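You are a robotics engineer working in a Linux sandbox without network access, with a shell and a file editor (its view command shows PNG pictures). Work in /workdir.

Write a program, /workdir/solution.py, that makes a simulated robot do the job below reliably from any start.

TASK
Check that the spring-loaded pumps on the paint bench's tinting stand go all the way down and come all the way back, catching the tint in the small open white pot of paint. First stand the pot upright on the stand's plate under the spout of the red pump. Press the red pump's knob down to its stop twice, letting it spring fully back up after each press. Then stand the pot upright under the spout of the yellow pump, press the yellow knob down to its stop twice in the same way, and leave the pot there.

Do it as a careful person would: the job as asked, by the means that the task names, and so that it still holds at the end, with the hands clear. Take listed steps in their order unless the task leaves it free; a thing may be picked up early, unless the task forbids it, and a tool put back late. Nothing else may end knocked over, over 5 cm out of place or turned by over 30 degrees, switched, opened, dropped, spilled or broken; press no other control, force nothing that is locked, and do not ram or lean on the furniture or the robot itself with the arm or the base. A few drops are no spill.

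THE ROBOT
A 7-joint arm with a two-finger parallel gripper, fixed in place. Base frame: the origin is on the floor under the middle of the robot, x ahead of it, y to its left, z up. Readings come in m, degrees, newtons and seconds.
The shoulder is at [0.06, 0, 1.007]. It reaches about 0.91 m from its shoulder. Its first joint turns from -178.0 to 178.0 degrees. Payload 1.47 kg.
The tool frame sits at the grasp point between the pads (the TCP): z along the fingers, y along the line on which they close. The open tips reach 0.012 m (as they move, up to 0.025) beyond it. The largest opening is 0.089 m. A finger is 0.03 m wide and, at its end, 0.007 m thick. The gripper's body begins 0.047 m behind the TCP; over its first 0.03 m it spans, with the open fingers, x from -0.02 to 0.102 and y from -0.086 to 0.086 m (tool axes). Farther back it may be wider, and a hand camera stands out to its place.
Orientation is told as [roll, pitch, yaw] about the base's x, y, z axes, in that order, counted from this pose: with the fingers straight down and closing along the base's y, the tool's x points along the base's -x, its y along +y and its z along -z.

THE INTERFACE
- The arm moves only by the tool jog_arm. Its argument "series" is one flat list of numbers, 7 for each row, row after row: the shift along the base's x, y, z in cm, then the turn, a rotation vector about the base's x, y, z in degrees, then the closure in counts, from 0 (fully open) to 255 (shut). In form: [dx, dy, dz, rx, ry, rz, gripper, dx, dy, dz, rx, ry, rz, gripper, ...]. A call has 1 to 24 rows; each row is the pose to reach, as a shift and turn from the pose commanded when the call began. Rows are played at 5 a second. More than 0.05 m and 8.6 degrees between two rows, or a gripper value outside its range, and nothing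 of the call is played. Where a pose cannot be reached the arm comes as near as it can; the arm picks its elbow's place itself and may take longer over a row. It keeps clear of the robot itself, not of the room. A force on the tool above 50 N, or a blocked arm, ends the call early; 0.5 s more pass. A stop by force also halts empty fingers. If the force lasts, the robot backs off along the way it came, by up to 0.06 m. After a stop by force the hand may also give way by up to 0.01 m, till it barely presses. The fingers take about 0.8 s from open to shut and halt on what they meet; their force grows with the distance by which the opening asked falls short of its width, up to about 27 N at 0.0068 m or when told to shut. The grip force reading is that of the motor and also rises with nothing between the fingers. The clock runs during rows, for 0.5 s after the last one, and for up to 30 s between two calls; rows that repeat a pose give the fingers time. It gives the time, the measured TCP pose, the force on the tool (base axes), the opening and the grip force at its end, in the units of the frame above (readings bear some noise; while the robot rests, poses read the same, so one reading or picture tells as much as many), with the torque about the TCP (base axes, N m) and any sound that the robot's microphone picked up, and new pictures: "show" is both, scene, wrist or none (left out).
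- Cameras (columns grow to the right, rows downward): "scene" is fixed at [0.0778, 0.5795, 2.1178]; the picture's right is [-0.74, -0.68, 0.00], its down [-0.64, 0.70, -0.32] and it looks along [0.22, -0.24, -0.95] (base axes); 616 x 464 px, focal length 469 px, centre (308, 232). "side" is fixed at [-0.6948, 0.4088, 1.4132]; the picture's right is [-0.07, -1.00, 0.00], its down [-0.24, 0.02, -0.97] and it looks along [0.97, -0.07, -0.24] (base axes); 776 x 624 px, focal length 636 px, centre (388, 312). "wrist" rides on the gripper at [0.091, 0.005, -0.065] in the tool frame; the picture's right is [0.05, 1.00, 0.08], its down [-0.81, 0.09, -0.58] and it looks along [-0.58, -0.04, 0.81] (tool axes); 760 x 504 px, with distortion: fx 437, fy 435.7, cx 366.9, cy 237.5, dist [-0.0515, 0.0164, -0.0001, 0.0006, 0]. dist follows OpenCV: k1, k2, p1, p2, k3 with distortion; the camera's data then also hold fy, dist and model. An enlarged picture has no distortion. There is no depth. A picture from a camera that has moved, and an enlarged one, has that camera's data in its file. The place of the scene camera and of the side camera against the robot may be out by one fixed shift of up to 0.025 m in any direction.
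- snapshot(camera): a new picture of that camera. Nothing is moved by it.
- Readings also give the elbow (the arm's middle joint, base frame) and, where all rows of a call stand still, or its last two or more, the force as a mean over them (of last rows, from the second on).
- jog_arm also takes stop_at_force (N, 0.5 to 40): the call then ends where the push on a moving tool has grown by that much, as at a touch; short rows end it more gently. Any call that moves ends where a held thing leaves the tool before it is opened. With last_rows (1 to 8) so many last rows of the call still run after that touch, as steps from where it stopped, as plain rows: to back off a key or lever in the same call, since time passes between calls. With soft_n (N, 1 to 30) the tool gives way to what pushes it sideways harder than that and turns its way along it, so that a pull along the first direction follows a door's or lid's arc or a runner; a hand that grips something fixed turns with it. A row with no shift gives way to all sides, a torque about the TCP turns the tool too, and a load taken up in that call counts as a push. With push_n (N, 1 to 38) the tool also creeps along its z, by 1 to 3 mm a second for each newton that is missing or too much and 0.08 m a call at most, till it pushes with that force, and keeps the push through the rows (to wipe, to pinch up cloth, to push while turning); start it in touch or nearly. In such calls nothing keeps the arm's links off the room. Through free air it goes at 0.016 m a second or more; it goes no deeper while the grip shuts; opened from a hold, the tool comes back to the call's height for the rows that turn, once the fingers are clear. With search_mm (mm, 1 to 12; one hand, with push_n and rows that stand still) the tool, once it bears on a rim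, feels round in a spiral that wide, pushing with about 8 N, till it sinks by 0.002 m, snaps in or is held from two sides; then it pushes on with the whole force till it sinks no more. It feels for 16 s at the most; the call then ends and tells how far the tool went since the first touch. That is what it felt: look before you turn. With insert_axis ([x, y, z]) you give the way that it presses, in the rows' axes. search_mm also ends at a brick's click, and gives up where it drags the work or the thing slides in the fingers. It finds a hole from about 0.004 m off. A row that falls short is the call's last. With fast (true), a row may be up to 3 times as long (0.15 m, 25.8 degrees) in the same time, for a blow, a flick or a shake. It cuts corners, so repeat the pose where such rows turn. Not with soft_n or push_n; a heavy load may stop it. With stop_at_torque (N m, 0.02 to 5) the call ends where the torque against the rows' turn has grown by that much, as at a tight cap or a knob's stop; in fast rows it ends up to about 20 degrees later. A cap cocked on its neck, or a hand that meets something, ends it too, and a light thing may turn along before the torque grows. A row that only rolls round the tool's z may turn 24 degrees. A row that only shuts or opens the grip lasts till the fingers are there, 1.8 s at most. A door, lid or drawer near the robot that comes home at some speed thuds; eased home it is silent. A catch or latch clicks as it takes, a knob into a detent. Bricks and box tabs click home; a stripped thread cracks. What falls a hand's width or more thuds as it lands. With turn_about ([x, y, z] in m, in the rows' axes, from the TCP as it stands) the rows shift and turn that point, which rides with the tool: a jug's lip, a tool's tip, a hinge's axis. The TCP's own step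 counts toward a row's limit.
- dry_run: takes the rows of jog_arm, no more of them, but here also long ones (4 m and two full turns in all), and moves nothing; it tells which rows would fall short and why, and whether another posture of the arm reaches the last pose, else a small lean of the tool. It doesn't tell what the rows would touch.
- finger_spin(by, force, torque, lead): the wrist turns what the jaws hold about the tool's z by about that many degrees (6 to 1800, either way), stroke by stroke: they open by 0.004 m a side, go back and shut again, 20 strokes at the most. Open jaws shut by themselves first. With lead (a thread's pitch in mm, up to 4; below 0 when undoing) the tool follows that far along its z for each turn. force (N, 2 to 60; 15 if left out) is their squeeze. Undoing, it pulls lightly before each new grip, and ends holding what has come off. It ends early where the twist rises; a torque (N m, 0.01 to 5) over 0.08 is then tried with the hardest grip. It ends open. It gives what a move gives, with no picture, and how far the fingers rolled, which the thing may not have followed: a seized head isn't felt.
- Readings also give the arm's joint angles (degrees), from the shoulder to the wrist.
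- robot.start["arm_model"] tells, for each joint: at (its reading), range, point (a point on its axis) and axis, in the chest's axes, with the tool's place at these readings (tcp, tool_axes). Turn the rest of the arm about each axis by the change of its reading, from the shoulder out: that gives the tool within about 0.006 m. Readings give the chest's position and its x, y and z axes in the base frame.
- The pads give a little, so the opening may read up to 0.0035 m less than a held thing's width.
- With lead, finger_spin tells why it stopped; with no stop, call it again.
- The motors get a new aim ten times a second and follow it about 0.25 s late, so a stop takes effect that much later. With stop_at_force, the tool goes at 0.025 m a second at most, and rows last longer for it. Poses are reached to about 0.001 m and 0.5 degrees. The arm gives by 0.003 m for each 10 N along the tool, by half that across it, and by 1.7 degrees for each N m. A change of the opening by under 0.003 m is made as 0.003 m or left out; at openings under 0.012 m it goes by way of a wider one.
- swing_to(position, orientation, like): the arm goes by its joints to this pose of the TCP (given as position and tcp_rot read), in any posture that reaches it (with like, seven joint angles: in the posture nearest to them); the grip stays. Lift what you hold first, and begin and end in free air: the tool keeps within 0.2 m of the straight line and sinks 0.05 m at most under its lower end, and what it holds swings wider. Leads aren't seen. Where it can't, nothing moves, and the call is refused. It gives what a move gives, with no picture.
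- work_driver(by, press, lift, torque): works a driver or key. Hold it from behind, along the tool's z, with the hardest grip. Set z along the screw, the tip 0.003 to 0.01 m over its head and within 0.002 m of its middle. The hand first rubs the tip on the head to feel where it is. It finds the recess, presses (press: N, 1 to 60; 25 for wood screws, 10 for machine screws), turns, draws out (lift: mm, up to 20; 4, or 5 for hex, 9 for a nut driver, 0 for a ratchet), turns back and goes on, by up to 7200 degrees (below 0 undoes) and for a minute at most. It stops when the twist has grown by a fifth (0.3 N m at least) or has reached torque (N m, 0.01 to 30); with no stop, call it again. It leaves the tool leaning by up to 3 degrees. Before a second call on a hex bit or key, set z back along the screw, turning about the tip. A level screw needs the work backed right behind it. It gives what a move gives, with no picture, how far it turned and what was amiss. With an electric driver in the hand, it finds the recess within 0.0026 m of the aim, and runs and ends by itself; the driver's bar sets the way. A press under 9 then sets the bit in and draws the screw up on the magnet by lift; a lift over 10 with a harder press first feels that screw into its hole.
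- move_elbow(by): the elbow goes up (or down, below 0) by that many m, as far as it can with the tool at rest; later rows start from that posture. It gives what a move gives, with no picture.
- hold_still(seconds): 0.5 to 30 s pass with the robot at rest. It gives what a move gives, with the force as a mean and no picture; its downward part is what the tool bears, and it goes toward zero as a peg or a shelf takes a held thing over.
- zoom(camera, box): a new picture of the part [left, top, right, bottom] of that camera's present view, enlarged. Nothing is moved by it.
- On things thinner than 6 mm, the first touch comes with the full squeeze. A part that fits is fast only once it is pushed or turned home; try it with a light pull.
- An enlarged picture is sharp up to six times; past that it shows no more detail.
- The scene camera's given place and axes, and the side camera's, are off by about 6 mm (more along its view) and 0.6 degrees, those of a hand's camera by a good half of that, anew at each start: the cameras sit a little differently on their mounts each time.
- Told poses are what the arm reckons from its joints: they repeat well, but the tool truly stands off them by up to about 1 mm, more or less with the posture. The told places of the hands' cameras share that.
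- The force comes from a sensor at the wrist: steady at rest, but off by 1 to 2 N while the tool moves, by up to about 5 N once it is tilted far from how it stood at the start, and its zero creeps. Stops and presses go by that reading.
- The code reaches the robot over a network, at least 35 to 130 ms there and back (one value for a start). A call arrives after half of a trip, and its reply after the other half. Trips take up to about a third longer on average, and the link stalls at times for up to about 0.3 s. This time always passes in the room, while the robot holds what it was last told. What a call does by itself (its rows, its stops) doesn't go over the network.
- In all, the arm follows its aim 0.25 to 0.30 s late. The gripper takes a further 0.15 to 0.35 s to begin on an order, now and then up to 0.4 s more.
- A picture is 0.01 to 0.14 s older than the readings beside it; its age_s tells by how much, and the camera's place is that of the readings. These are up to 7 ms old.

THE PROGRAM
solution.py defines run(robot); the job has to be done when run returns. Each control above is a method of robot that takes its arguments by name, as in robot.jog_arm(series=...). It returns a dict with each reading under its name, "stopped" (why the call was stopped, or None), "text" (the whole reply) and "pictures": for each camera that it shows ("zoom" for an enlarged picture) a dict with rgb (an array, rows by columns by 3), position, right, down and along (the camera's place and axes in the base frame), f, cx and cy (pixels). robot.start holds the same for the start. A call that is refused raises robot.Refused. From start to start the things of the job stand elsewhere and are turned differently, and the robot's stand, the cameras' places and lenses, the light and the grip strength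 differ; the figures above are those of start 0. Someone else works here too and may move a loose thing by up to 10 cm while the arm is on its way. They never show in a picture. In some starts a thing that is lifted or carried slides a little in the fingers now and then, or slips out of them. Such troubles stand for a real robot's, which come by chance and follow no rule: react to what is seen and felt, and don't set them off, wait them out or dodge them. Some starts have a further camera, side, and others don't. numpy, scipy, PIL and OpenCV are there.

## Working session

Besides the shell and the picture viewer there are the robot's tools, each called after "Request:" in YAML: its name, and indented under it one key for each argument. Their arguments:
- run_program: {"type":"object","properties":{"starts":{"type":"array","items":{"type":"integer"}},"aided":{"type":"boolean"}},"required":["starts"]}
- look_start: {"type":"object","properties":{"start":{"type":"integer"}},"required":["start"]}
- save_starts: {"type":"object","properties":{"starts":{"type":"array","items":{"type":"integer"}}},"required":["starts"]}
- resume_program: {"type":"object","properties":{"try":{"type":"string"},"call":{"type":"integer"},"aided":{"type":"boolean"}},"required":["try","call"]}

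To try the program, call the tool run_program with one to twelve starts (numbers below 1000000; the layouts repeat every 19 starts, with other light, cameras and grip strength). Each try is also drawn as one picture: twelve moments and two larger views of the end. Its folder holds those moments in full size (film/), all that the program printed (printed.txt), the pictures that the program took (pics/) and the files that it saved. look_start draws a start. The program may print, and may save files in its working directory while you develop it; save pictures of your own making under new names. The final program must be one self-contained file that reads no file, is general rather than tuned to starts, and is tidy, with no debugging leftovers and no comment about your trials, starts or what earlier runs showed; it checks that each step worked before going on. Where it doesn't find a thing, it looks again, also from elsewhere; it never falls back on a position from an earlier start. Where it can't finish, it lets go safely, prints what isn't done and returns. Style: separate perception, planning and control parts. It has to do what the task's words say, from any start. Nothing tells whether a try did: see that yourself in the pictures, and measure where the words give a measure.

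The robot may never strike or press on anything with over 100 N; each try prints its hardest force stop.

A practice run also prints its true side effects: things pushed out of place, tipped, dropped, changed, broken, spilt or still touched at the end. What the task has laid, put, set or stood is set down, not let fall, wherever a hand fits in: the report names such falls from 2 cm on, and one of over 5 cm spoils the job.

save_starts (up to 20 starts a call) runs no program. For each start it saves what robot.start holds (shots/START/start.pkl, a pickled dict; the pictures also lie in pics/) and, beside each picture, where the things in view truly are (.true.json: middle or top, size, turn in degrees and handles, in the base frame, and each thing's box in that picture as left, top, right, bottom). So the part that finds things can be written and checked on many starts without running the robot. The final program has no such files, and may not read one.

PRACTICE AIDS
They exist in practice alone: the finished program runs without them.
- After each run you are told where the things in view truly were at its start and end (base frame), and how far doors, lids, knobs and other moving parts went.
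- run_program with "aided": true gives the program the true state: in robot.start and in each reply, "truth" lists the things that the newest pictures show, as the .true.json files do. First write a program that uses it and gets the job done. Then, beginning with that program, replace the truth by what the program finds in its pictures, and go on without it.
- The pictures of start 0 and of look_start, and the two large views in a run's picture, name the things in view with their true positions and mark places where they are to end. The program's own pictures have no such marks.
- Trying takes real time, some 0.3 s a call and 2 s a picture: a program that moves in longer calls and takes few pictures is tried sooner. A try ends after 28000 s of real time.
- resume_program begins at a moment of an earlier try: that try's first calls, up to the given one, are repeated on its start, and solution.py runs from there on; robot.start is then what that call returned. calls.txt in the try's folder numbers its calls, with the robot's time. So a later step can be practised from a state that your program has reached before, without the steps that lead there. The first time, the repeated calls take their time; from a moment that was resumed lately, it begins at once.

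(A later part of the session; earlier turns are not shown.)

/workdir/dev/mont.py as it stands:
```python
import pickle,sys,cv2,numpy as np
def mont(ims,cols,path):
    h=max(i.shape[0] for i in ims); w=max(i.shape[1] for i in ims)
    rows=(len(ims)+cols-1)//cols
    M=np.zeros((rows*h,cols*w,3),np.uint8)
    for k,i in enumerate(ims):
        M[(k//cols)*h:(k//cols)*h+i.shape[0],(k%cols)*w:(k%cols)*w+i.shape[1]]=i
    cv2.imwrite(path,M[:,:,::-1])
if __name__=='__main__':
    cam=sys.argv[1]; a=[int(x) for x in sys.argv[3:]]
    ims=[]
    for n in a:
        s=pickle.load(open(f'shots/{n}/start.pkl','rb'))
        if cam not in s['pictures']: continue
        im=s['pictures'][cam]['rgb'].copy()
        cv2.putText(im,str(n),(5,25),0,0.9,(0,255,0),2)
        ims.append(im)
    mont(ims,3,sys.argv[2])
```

View /workdir/dev/a.png

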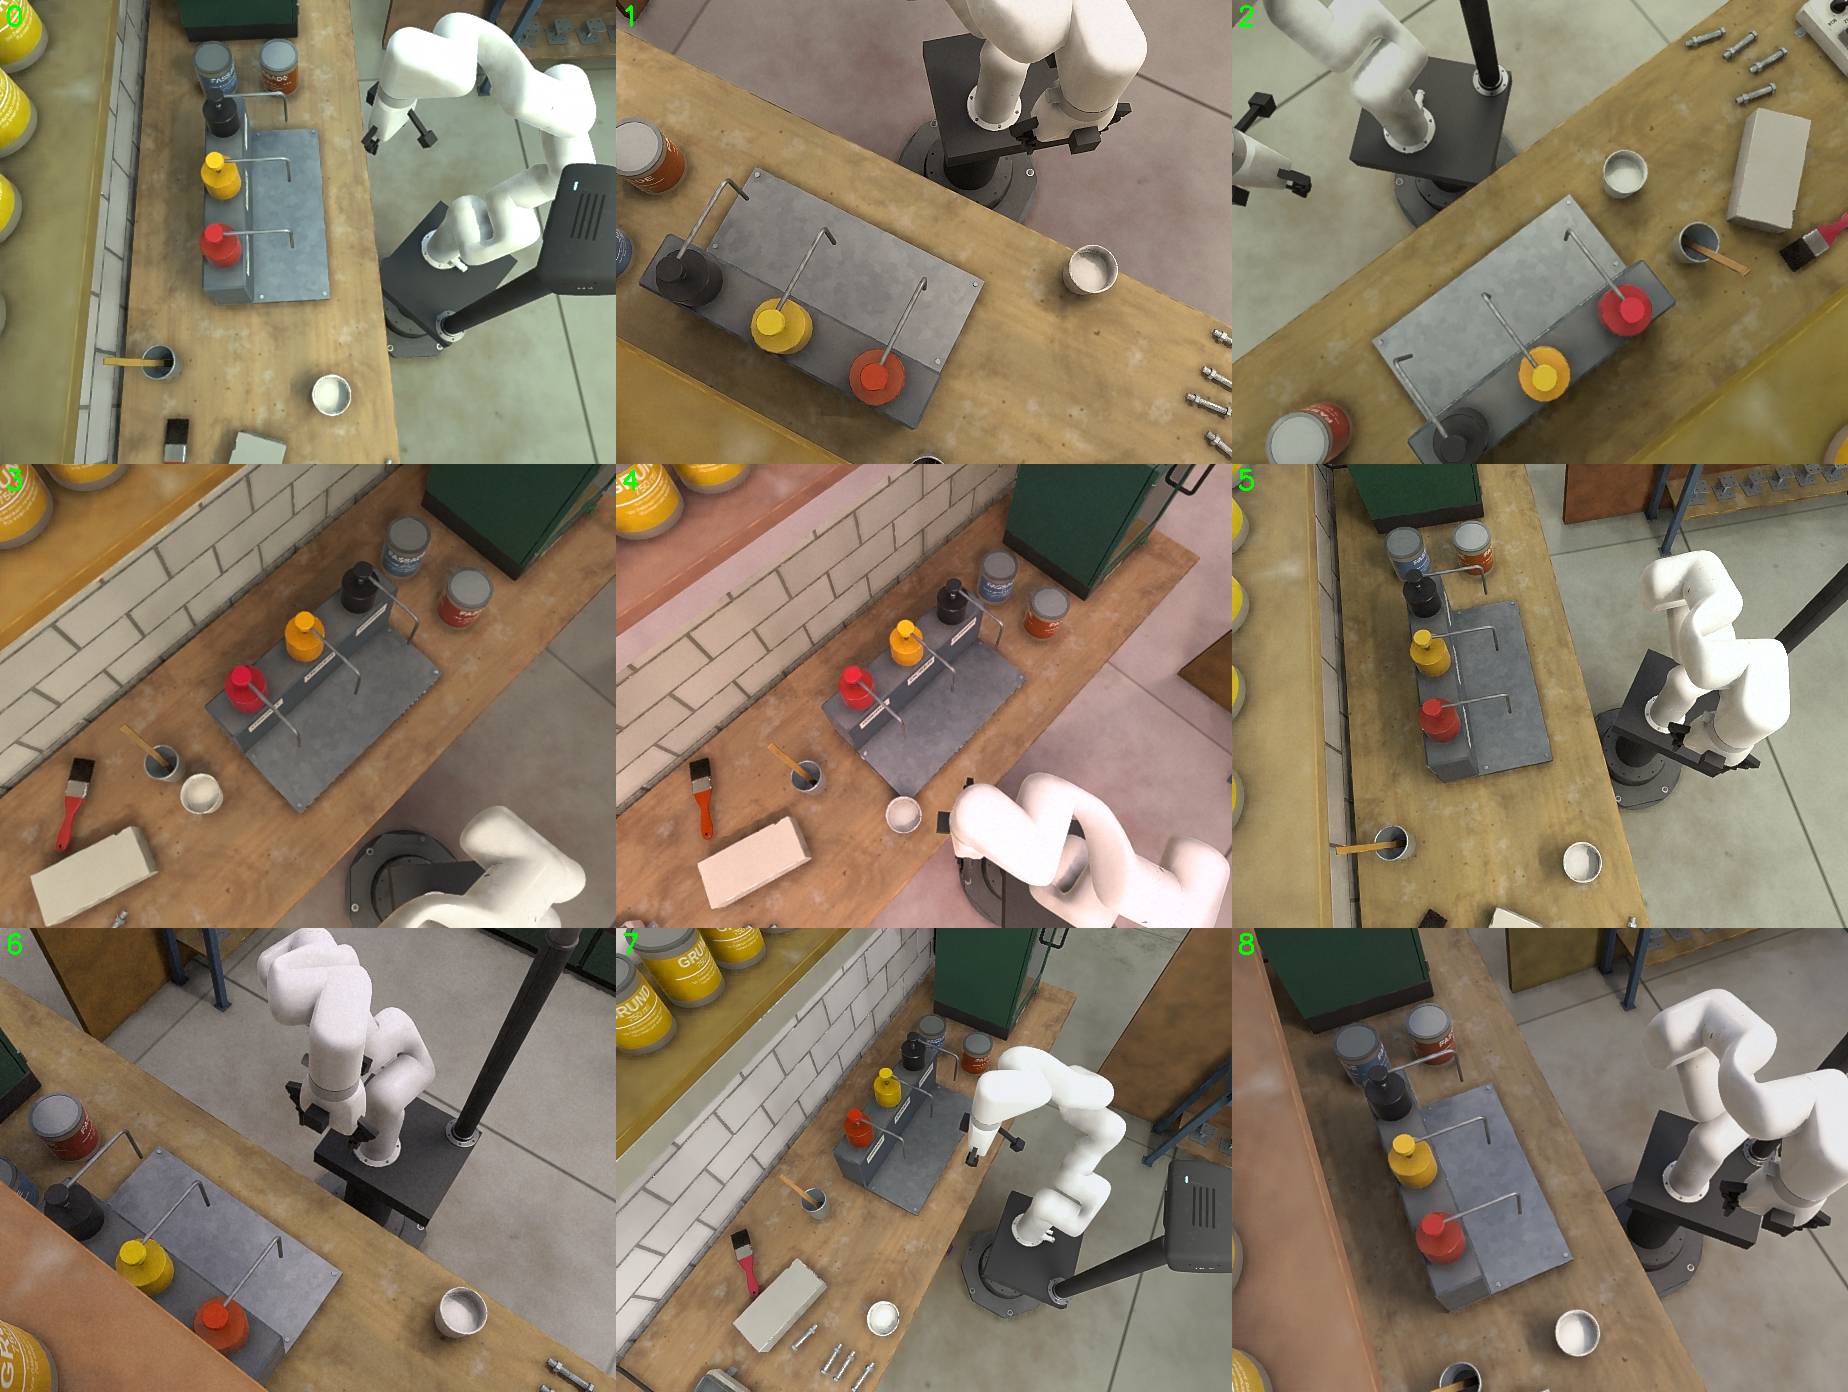

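View /workdir/dev/b.png

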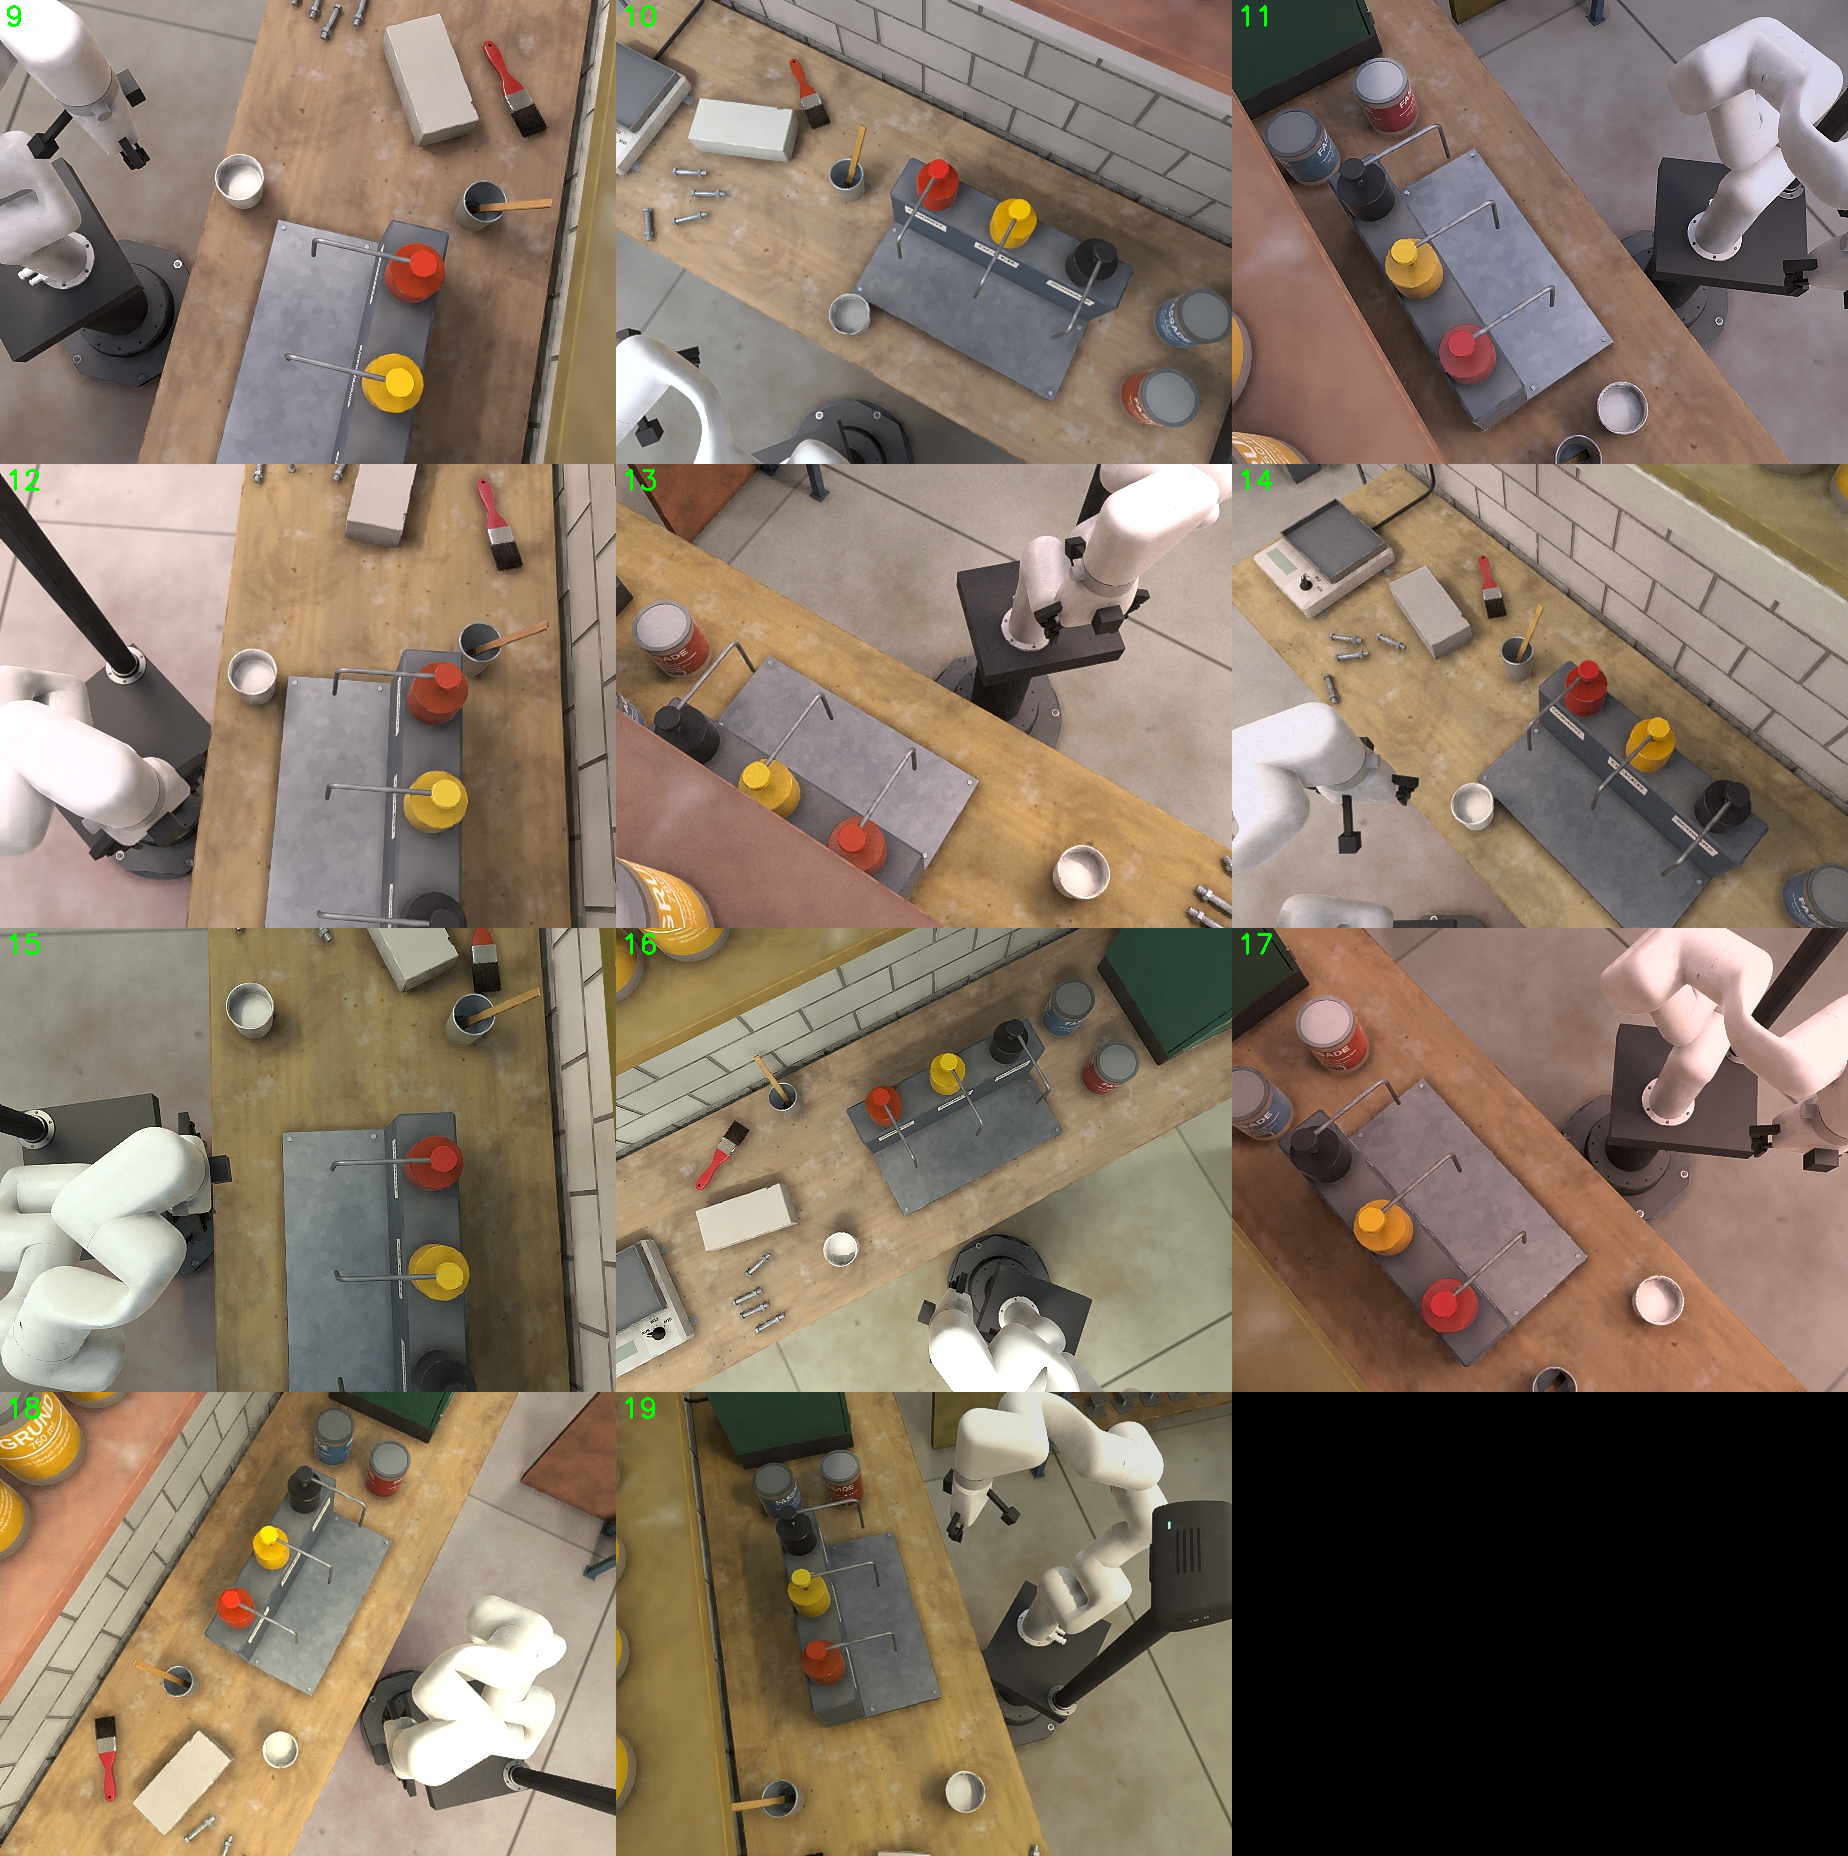

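```bash
cd /workdir; python3 - <<'E'
import pickle,json,numpy as np,glob
for n in range(20):
    T={}
    for f in glob.glob(f'shots/{n}/pics/*.true.json'):
        for t in json.load(open(f))['things']: T[t['name']]=t
    p=T['tinting pot']
    print(n,'pot',p['centre'],p['size'],p['foot_top_z'],'r=%.2f'%np.hypot(p['centre'][0]-.06,p['centre'][1]), [k for k in T if 'tint' not in k])
    for c in ('red','yellow','black'):
        u=T.get(c+' tint pump'); s=T.get(c+' tint stand')
        if u is None: print('   no',c); continue
        h=np.array(u['handles'][0])
        print('    ',c,h,u['shut_open'],u['now'],'r=%.2f'%np.hypot(h[0]-.06,h[1]), (s['top'],s['yaw'],s['size'],round(float(np.hypot(*(h[:2]-s['top'][:2]))),3),round(h[2]-s['top'][2],3),'r=%.2f'%np.hypot(s['top'][0]-.06,s['top'][1])) if s else '')
    print('    ',[k for k in T])
E
```

```text
0 pot [0.033, 0.553, 0.927] [0.09, 0.088, 0.09] [0.882, 0.972] r=0.55 []
     red [0.432 0.491 1.207] [0.0, 0.013] -0.0 r=0.62 ([0.321, 0.376, 0.897], -44.0, [0.08, 0.08], 0.16, np.float64(0.31), 'r=0.46')
     yellow [0.554 0.373 1.207] [0.0, 0.013] -0.0 r=0.62 ([0.443, 0.258, 0.897], -44.0, [0.08, 0.08], 0.16, np.float64(0.31), 'r=0.46')
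     black [0.676 0.255 1.207] [0.0, 0.013] -0.0 r=0.67 
     ['tinting pot', 'red tint stand', 'red tint pump', 'yellow tint stand', 'yellow tint pump', 'black tint pump']
1 pot [0.5, 0.063, 0.919] [0.09, 0.088, 0.09] [0.874, 0.964] r=0.44 []
     red [ 0.614 -0.353  1.199] [0.0, 0.013] -0.0 r=0.66 ([0.489, -0.254, 0.889], -128.0, [0.08, 0.08], 0.159, np.float64(0.31), 'r=0.50')
     yellow [ 0.509 -0.486  1.199] [0.0, 0.013] -0.0 r=0.66 ([0.383, -0.387, 0.889], -128.0, [0.08, 0.08], 0.16, np.float64(0.31), 'r=0.50')
   no black
     ['tinting pot', 'red tint stand', 'red tint pump', 'yellow tint stand', 'yellow tint pump']
2 pot [0.13, 0.518, 0.917] [0.09, 0.088, 0.09] [0.872, 0.962] r=0.52 []
     red [0.412 0.541 1.197] [0.0, 0.013] -0.0 r=0.65 ([0.305, 0.422, 0.887], -42.0, [0.08, 0.08], 0.16, np.float64(0.31), 'r=0.49')
     yellow [0.539 0.427 1.197] [0.0, 0.013] -0.0 r=0.64 ([0.432, 0.308, 0.887], -42.0, [0.08, 0.08], 0.16, np.float64(0.31), 'r=0.48')
     black [0.665 0.313 1.197] [0.0, 0.013] -0.0 r=0.68 
     ['tinting pot', 'red tint stand', 'red tint pump', 'yellow tint stand', 'yellow tint pump', 'black tint pump']
3 pot [0.61, -0.326, 0.923] [0.09, 0.088, 0.09] [0.878, 0.968] r=0.64 []
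     red [ 0.48  -0.519  1.203] [0.0, 0.013] -0.0 r=0.67 ([0.377, -0.396, 0.893], -140.0, [0.08, 0.08], 0.16, np.float64(0.31), 'r=0.51')
     yellow [ 0.349 -0.628  1.203] [0.0, 0.013] -0.0 r=0.69 ([0.247, -0.505, 0.893], -140.0, [0.08, 0.08], 0.16, np.float64(0.31), 'r=0.54')
   no black
     ['tinting pot', 'red tint stand', 'red tint pump', 'yellow tint stand', 'yellow tint pump']
4 pot [0.458, -0.078, 0.92] [0.09, 0.088, 0.09] [0.875, 0.965] r=0.41 []
     red [ 0.591 -0.347  1.2  ] [0.0, 0.013] -0.0 r=0.63 ([0.468, -0.245, 0.89], -130.0, [0.08, 0.08], 0.16, np.float64(0.31), 'r=0.48')
     yellow [ 0.483 -0.478  1.2  ] [0.0, 0.013] -0.0 r=0.64 ([0.36, -0.376, 0.89], -130.0, [0.08, 0.08], 0.16, np.float64(0.31), 'r=0.48')
   no black
     ['tinting pot', 'red tint stand', 'red tint pump', 'yellow tint stand', 'yellow tint pump']
5 pot [0.588, -0.065, 0.923] [0.09, 0.088, 0.09] [0.877, 0.968] r=0.53 []
     red [ 0.466 -0.489  1.202] [0.0, 0.013] -0.0 r=0.64 ([0.367, -0.364, 0.892], -142.0, [0.08, 0.08], 0.159, np.float64(0.31), 'r=0.48')
     yellow [ 0.333 -0.595  1.202] [0.0, 0.013] -0.0 r=0.65 ([0.234, -0.469, 0.892], -142.0, [0.08, 0.08], 0.16, np.float64(0.31), 'r=0.50')
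   no black
     ['tinting pot', 'red tint stand', 'red tint pump', 'yellow tint stand', 'yellow tint pump']
6 pot [0.391, 0.36, 0.927] [0.09, 0.088, 0.09] [0.881, 0.972] r=0.49 []
     red [0.683 0.022 1.207] [0.0, 0.013] -0.0 r=0.62 ([0.523, 0.028, 0.896], -92.0, [0.08, 0.08], 0.16, np.float64(0.311), 'r=0.46')
     yellow [ 0.676 -0.148  1.207] [0.0, 0.013] -0.0 r=0.63 ([0.516, -0.142, 0.896], -92.0, [0.08, 0.08], 0.16, np.float64(0.311), 'r=0.48')
     black [ 0.67  -0.318  1.207] [0.0, 0.013] -0.0 r=0.69 
     ['tinting pot', 'red tint stand', 'red tint pump', 'yellow tint stand', 'yellow tint pump', 'black tint pump']
7 pot [0.406, 0.492, 0.935] [0.09, 0.088, 0.09] [0.89, 0.98] r=0.60 []
     red [0.685 0.043 1.215] [0.0, 0.013] -0.0 r=0.63 ([0.526, 0.06, 0.905], -96.0, [0.08, 0.08], 0.16, np.float64(0.31), 'r=0.47')
     yellow [ 0.667 -0.126  1.215] [0.0, 0.013] -0.0 r=0.62 ([0.508, -0.109, 0.905], -96.0, [0.08, 0.08], 0.16, np.float64(0.31), 'r=0.46')
     black [ 0.65  -0.295  1.215] [0.0, 0.013] -0.0 r=0.66 
     ['tinting pot', 'red tint stand', 'red tint pump', 'yellow tint stand', 'yellow tint pump', 'black tint pump']
8 pot [0.571, -0.149, 0.92] [0.09, 0.088, 0.09] [0.875, 0.965] r=0.53 []
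     red [ 0.525 -0.449  1.2  ] [0.0, 0.013] -0.0 r=0.65 ([0.412, -0.335, 0.89], -135.0, [0.08, 0.08], 0.161, np.float64(0.31), 'r=0.49')
     yellow [ 0.404 -0.569  1.2  ] [0.0, 0.013] -0.0 r=0.66 ([0.291, -0.455, 0.89], -135.0, [0.08, 0.08], 0.161, np.float64(0.31), 'r=0.51')
   no black
     ['tinting pot', 'red tint stand', 'red tint pump', 'yellow tint stand', 'yellow tint pump']
9 pot [0.453, -0.121, 0.93] [0.09, 0.088, 0.09] [0.885, 0.975] r=0.41 []
     red [ 0.585 -0.453  1.21 ] [0.0, 0.013] -0.0 r=0.69 ([0.474, -0.337, 0.9], -136.0, [0.08, 0.08], 0.161, np.float64(0.31), 'r=0.53')
     yellow [ 0.461 -0.57   1.21 ] [0.0, 0.013] -0.0 r=0.70 ([0.351, -0.454, 0.9], -136.0, [0.08, 0.08], 0.16, np.float64(0.31), 'r=0.54')
   no black
     ['tinting pot', 'red tint stand', 'red tint pump', 'yellow tint stand', 'yellow tint pump']
10 pot [0.361, -0.258, 0.92] [0.09, 0.088, 0.09] [0.875, 0.965] r=0.40 []
     red [ 0.519 -0.519  1.2  ] [0.0, 0.013] -0.0 r=0.69 ([0.414, -0.399, 0.89], -139.0, [0.08, 0.08], 0.159, np.float64(0.31), 'r=0.53')
     yellow [ 0.391 -0.631  1.2  ] [0.0, 0.013] -0.0 r=0.71 ([0.286, -0.511, 0.89], -139.0, [0.08, 0.08], 0.159, np.float64(0.31), 'r=0.56')
   no black
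     ['tinting pot', 'red tint stand', 'red tint pump', 'yellow tint stand', 'yellow tint pump']
11 pot [0.497, -0.208, 0.917] [0.09, 0.088, 0.09] [0.872, 0.962] r=0.48 []
     red [ 0.464 -0.472  1.197] [0.0, 0.013] -0.0 r=0.62 ([0.358, -0.352, 0.887], -139.0, [0.08, 0.08], 0.16, np.float64(0.31), 'r=0.46')
     yellow [ 0.336 -0.584  1.197] [0.0, 0.013] -0.0 r=0.65 ([0.23, -0.464, 0.887], -139.0, [0.08, 0.08], 0.16, np.float64(0.31), 'r=0.49')
   no black
     ['tinting pot', 'red tint stand', 'red tint pump', 'yellow tint stand', 'yellow tint pump']
12 pot [0.172, 0.323, 0.918] [0.09, 0.088, 0.09] [0.873, 0.963] r=0.34 []
     red [0.447 0.481 1.198] [0.0, 0.013] -0.0 r=0.62 ([0.328, 0.374, 0.888], -48.0, [0.08, 0.08], 0.16, np.float64(0.31), 'r=0.46')
     yellow [0.561 0.354 1.198] [0.0, 0.013] -0.0 r=0.61 ([0.441, 0.247, 0.888], -48.0, [0.08, 0.08], 0.161, np.float64(0.31), 'r=0.45')
     black [0.674 0.227 1.198] [0.0, 0.013] -0.0 r=0.65 
     ['tinting pot', 'red tint stand', 'red tint pump', 'yellow tint stand', 'yellow tint pump', 'black tint pump']
13 pot [0.655, -0.099, 0.924] [0.09, 0.088, 0.09] [0.879, 0.969] r=0.60 []
     red [ 0.559 -0.463  1.204] [0.0, 0.013] -0.0 r=0.68 ([0.444, -0.352, 0.894], -134.0, [0.08, 0.08], 0.16, np.float64(0.31), 'r=0.52')
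     yellow [ 0.441 -0.586  1.204] [0.0, 0.013] -0.0 r=0.70 ([0.326, -0.474, 0.894], -134.0, [0.08, 0.08], 0.161, np.float64(0.31), 'r=0.54')
   no black
     ['tinting pot', 'red tint stand', 'red tint pump', 'yellow tint stand', 'yellow tint pump']
14 pot [0.373, -0.193, 0.931] [0.09, 0.088, 0.09] [0.886, 0.976] r=0.37 []
     red [ 0.562 -0.432  1.211] [0.0, 0.013] -0.0 r=0.66 ([0.451, -0.317, 0.901], -136.0, [0.08, 0.08], 0.16, np.float64(0.31), 'r=0.50')
     yellow [ 0.44  -0.55   1.211] [0.0, 0.013] -0.0 r=0.67 ([0.329, -0.435, 0.901], -136.0, [0.08, 0.08], 0.16, np.float64(0.31), 'r=0.51')
   no black
     ['tinting pot', 'red tint stand', 'red tint pump', 'yellow tint stand', 'yellow tint pump']
15 pot [0.417, 0.302, 0.929] [0.09, 0.088, 0.09] [0.884, 0.974] r=0.47 []
     red [ 0.681 -0.049  1.209] [0.0, 0.013] -0.0 r=0.62 ([0.522, -0.032, 0.899], -96.0, [0.08, 0.08], 0.16, np.float64(0.31), 'r=0.46')
     yellow [ 0.663 -0.218  1.209] [0.0, 0.013] -0.0 r=0.64 ([0.504, -0.201, 0.899], -96.0, [0.08, 0.08], 0.16, np.float64(0.31), 'r=0.49')
     black [ 0.645 -0.387  1.209] [0.0, 0.013] -0.0 r=0.70 
     ['tinting pot', 'red tint stand', 'red tint pump', 'yellow tint stand', 'yellow tint pump', 'black tint pump']
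16 pot [0.614, -0.025, 0.92] [0.09, 0.088, 0.09] [0.875, 0.965] r=0.55 []
     red [ 0.618 -0.396  1.2  ] [0.0, 0.013] -0.0 r=0.68 ([0.498, -0.29, 0.89], -131.0, [0.08, 0.08], 0.16, np.float64(0.31), 'r=0.53')
     yellow [ 0.506 -0.523  1.2  ] [0.0, 0.013] -0.0 r=0.69 ([0.386, -0.417, 0.89], -131.0, [0.08, 0.08], 0.16, np.float64(0.31), 'r=0.53')
   no black
     ['tinting pot', 'red tint stand', 'red tint pump', 'yellow tint stand', 'yellow tint pump']
17 pot [0.541, -0.039, 0.918] [0.09, 0.088, 0.09] [0.873, 0.963] r=0.48 []
     red [ 0.594 -0.405  1.198] [0.0, 0.013] -0.0 r=0.67 ([0.474, -0.299, 0.888], -132.0, [0.08, 0.08], 0.16, np.float64(0.31), 'r=0.51')
     yellow [ 0.481 -0.532  1.198] [0.0, 0.013] -0.0 r=0.68 ([0.361, -0.426, 0.888], -132.0, [0.08, 0.08], 0.16, np.float64(0.31), 'r=0.52')
   no black
     ['tinting pot', 'red tint stand', 'red tint pump', 'yellow tint stand', 'yellow tint pump']
18 pot [0.562, -0.062, 0.92] [0.09, 0.088, 0.09] [0.875, 0.965] r=0.51 []
     red [ 0.59  -0.407  1.2  ] [0.0, 0.013] -0.0 r=0.67 ([0.467, -0.305, 0.89], -130.0, [0.08, 0.08], 0.16, np.float64(0.31), 'r=0.51')
     yellow [ 0.481 -0.538  1.2  ] [0.0, 0.013] -0.0 r=0.68 ([0.358, -0.435, 0.89], -130.0, [0.08, 0.08], 0.16, np.float64(0.31), 'r=0.53')
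   no black
     ['tinting pot', 'red tint stand', 'red tint pump', 'yellow tint stand', 'yellow tint pump']
19 pot [0.033, 0.553, 0.927] [0.09, 0.088, 0.09] [0.882, 0.972] r=0.55 []
     red [0.432 0.491 1.207] [0.0, 0.013] -0.0 r=0.62 ([0.321, 0.376, 0.897], -44.0, [0.08, 0.08], 0.16, np.float64(0.31), 'r=0.46')
     yellow [0.554 0.373 1.207] [0.0, 0.013] -0.0 r=0.62 ([0.443, 0.258, 0.897], -44.0, [0.08, 0.08], 0.16, np.float64(0.31), 'r=0.46')
     black [0.676 0.255 1.207] [0.0, 0.013] -0.0 r=0.67 
     ['tinting pot', 'red tint stand', 'red tint pump', 'yellow tint stand', 'yellow tint pump', 'black tint pump']
```

```bash
cd /workdir; python3 dev/mont.py side dev/a.png 1 2 3 6 7 12; cat > solution.py <<'E'
import numpy as np
def run(robot):
    s=robot.start
    T={t['name']:t for t in s['truth']}
    print(s['truth'])
    for cam in ('side','scene'):
        c=s['pictures'][cam]
        for p,h in ((T['tinting pot']['centre'],0.08),(np.array(T['red tint pump']['centre'])-[0,0,.08],0.2)):
            d=np.array(p)-c['position']; z=d@c['along']
            u=c['cx']+c['f']*(d@c['right'])/z; v=c['cy']+c['f']*(d@c['down'])/z
            r=h*c['f']/z
            H,W=c['rgb'].shape[:2]
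            o=robot.zoom(camera=cam,box=[int(max(0,u-r)),int(max(0,v-r)),int(min(W,u+r)),int(min(H,v+r))])
            print(o['text'], {k:(v if k!='rgb' else v.shape) for k,v in o['pictures']['zoom'].items()})
    o=robot.dry_run(series=[0,0,0,0,-80,0,0, 0,0,-25,0,-80,0,0])
    print(o)
    for g in (0,25,50,100,150,200,230,245,255):
        o=robot.jog_arm(series=[0,0,0,0,0,0,g]*3)
        print(g,o['width'],o['grasp_force'],o['t'])
    print(o)
E
```

```text
(no output)
```

View /workdir/dev/a.png

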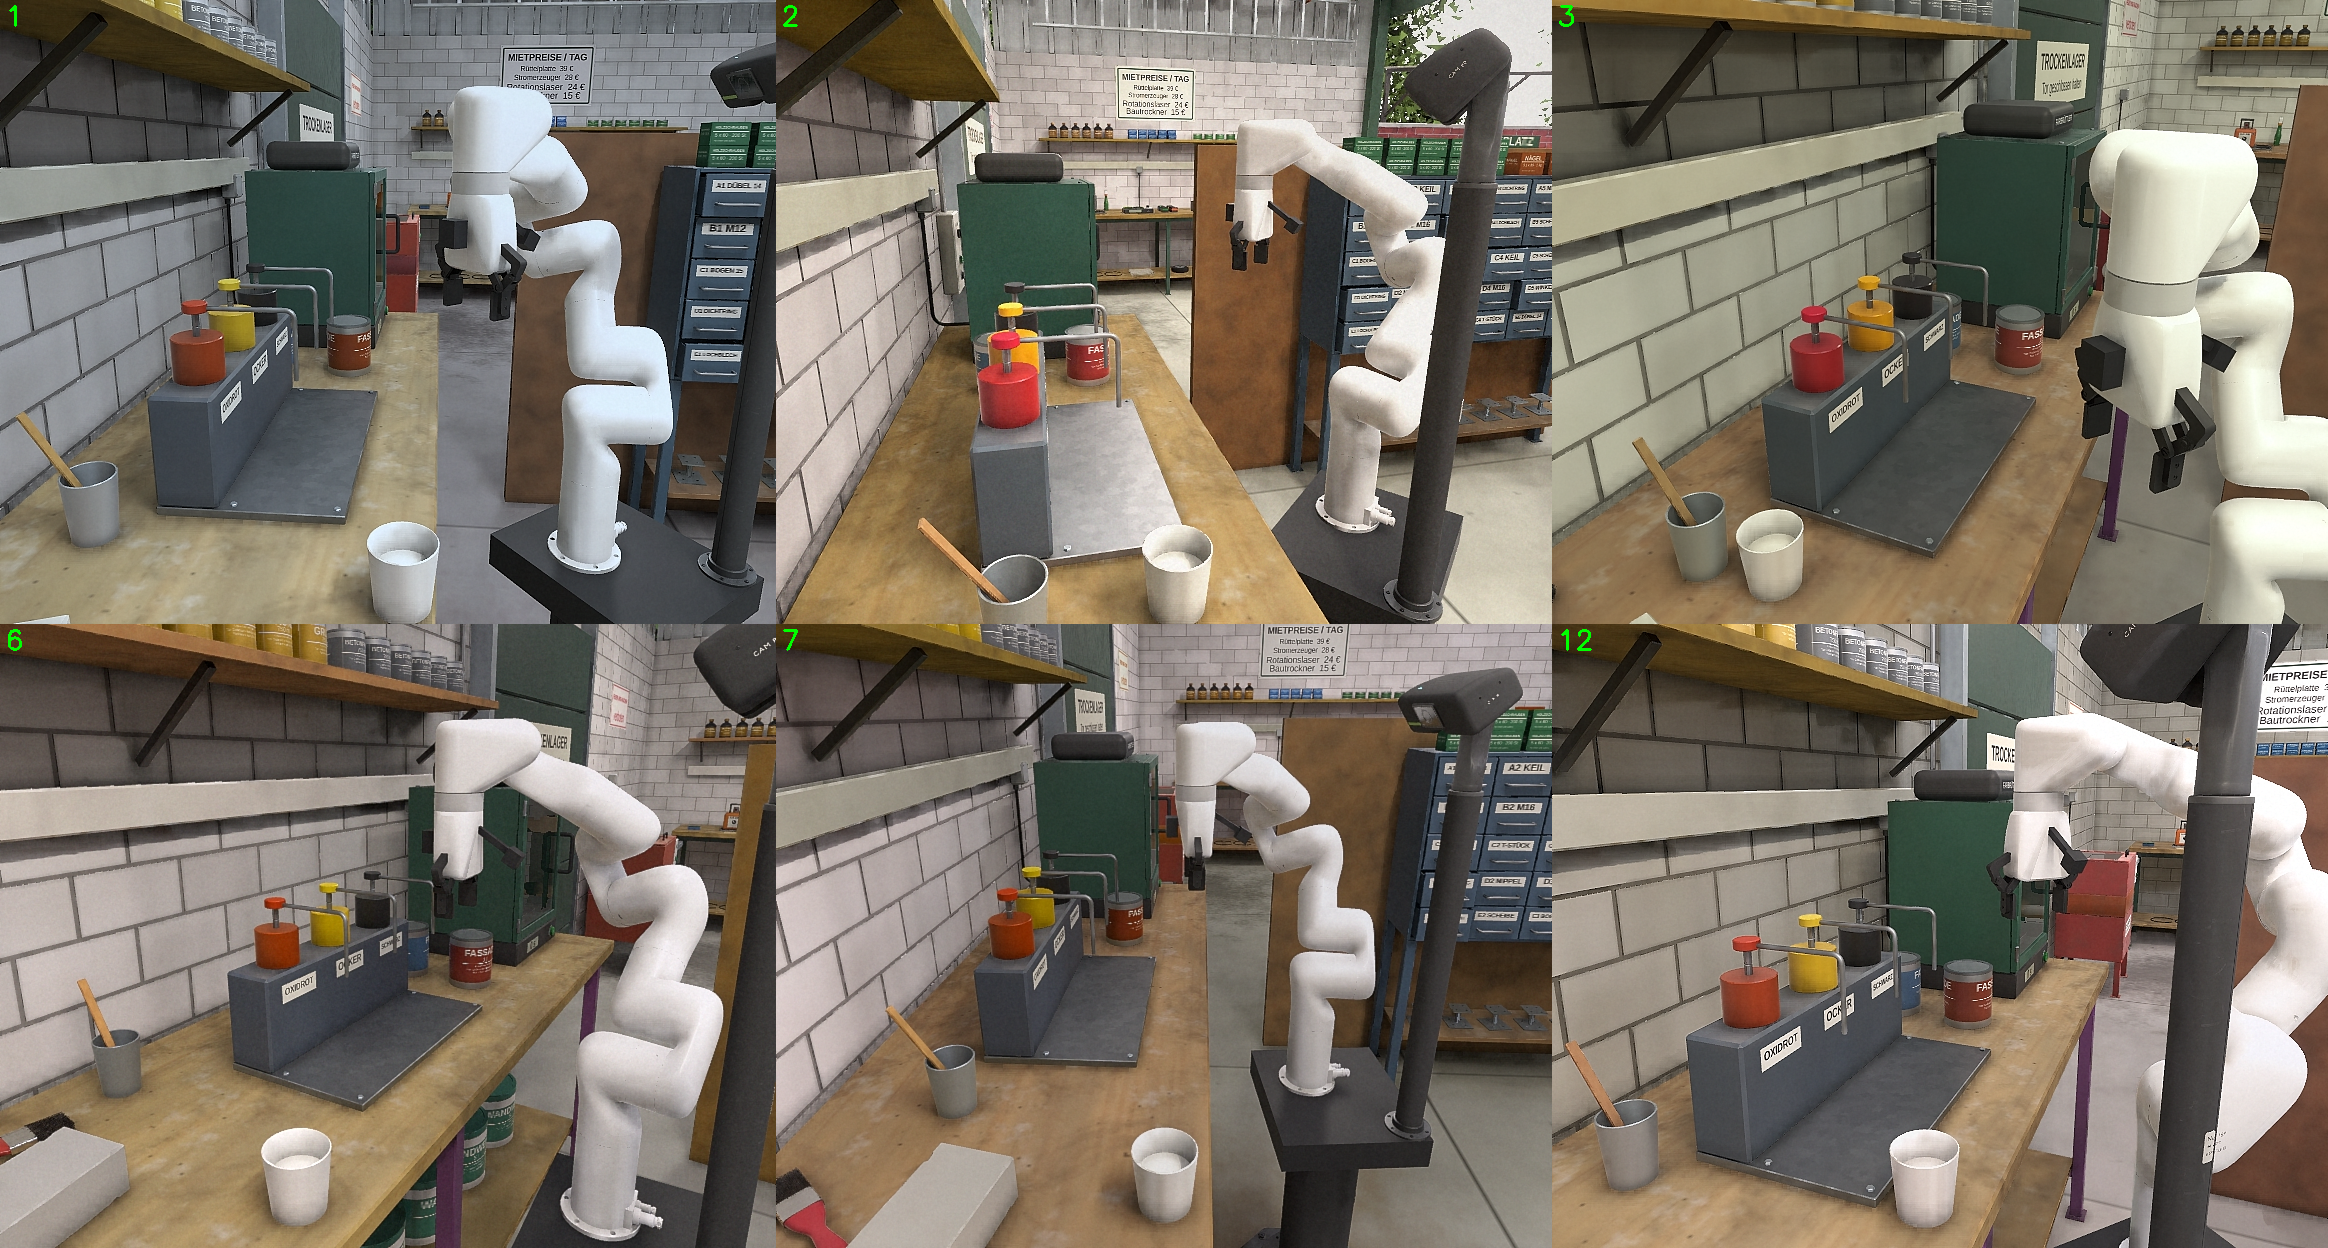

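Request:
run_program:
  starts: [0]
  aided: true

```text
start 0: the program ran to its end; ended at 15 s after 14 calls; force stops 0; side effects: none; picture: runs/002_start0/film.png
truly, at the start (base frame, m): tinting pot middle [0.033, 0.553, 0.927], turned -90.0 degrees; red tint stand top [0.321, 0.376, 0.897], turned -44.0 degrees; red tint pump middle [0.399, 0.457, 1.187], slid to -0.0 (shut 0.0, open 0.013); yellow tint stand top [0.443, 0.258, 0.897], turned -44.0 degrees; yellow tint pump middle [0.521, 0.339, 1.187], slid to -0.0 (shut 0.0, open 0.013); black tint pump middle [0.643, 0.221, 1.187], slid to -0.0 (shut 0.0, open 0.013)
truly, at the end (base frame, m): tinting pot middle [0.033, 0.553, 0.927], turned -90.0 degrees; red tint stand top [0.321, 0.376, 0.897], turned -44.0 degrees; red tint pump middle [0.399, 0.457, 1.187], slid to -0.0 (shut 0.0, open 0.013); yellow tint stand top [0.443, 0.258, 0.897], turned -44.0 degrees; yellow tint pump middle [0.521, 0.339, 1.187], slid to -0.0 (shut 0.0, open 0.013); black tint pump middle [0.643, 0.221, 1.187], slid to -0.0 (shut 0.0, open 0.013)
truly, parts that move: red tint pump slides from 0 (shut) to 13 (open) mm: -0 at the start, -0 to -0 on the way, -0 at the end; yellow tint pump slides from 0 (shut) to 13 (open) mm: -0 at the start, -0 to -0 on the way, -0 at the end; black tint pump slides from 0 (shut) to 13 (open) mm: -0 at the start, -0 to -0 on the way, -0 at the end
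.443, 0.258, 0.897], 'size': [0.08, 0.08], 'yaw': -44.0}, {'name': 'yellow tint pump', 'centre': [0.521, 0.339, 1.187], 'handles': [[0.554, 0.373, 1.207]], 'moves': 'slides', 'axis': [0.0, 0.0, -1.0], 'now': -0.0, 'shut_open': [0.0, 0.013]}, {'name': 'black tint pump', 'centre': [0.643, 0.221, 1.187], 'handles': [[0.676, 0.255, 1.207]], 'moves': 'slides', 'axis': [0.0, 0.0, -1.0], 'now': -0.0, 'shut_open': [0.0, 0.013]}], 'pictures': {}}
0 0.0888 0.0 1.6
25 0.08 0.1 3.2
50 0.072 0.1 4.8
100 0.0541 0.0 6.5
150 0.0368 0.1 8.3
200 0.0189 0.0 9.9
230 0.008 0.0 11.5
245 0.0028 0.0 13.5
255 0.0 21.6 14.8
{'stopped': None, 'text': "t: 14.8\nposition: [0.3146, 0.0819, 1.2297]\ntcp_rot: [0.0, 0.0, 0.0]\ncontact_force: [0.0, 0.0, -0.1]\nmean force: [0.01, -0.02, -0.03]\nwrist_torque: [0.0, 0.0, 0.0]\nwidth: 0.0\ngrasp_force: 21.6\njoint angles: [53.4, -33.7, -18.7, 100.1, -11.1, 111.8, -146.5]\nelbow: [0.0008, -0.1082, 1.278]\njoints allow a turn about the tool's z of: [300.0, -100.0]\nchest position: [-0.0001, 0.0001, 1.0069]\nchest axes: [[1.0, 0.0, 0.0], [0.0, 1.0, 0.0], [0.0, 0.0, 1.0]]", 't': 14.8, 'position': [0.3146, 0.0819, 1.2297], 'tcp_rot': [0.0, 0.0, 0.0], 'contact_force': [0.0, 0.0, -0.1], 'mean force': [0.01, -0.02, -0.03], 'wrist_torque': [0.0, 0.0, 0.0], 'width': 0.0, 'grasp_force': 21.6, 'joint angles': [53.4, -33.7, -18.7, 100.1, -11.1, 111.8, -146.5], 'elbow': [0.0008, -0.1082, 1.278], "joints allow a turn about the tool's z of": [300.0, -100.0], 'chest position': [-0.0001, 0.0001, 1.0069], 'chest axes': [[1.0, 0.0, 0.0], [0.0, 1.0, 0.0], [0.0, 0.0, 1.0]], 'truth': [{'name': 'tinting pot', 'centre': [0.033, 0.553, 0.927], 'size': [0.09, 0.088, 0.09], 'yaw': -90.0, 'tilt': 0, 'foot_top_z': [0.882, 0.972]}, {'name': 'red tint stand', 'top': [0.321, 0.376, 0.897],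 'size': [0.08, 0.08], 'yaw': -44.0}, {'name': 'red tint pump', 'centre': [0.399, 0.457, 1.187], 'handles': [[0.432, 0.491, 1.207]], 'moves': 'slides', 'axis': [0.0, 0.0, -1.0], 'now': -0.0, 'shut_open': [0.0, 0.013]}, {'name': 'yellow tint stand', 'top': [0.443, 0.258, 0.897], 'size': [0.08, 0.08], 'yaw': -44.0}, {'name': 'yellow tint pump', 'centre': [0.521, 0.339, 1.187], 'handles': [[0.554, 0.373, 1.207]], 'moves': 'slides', 'axis': [0.0, 0.0, -1.0], 'now': -0.0, 'shut_open': [0.0, 0.013]}, {'name': 'black tint pump', 'centre': [0.643, 0.221, 1.187], 'handles': [[0.676, 0.255, 1.207]], 'moves': 'slides', 'axis': [0.0, 0.0, -1.0], 'now': -0.0, 'shut_open': [0.0, 0.013]}], 'pictures': {}}
```

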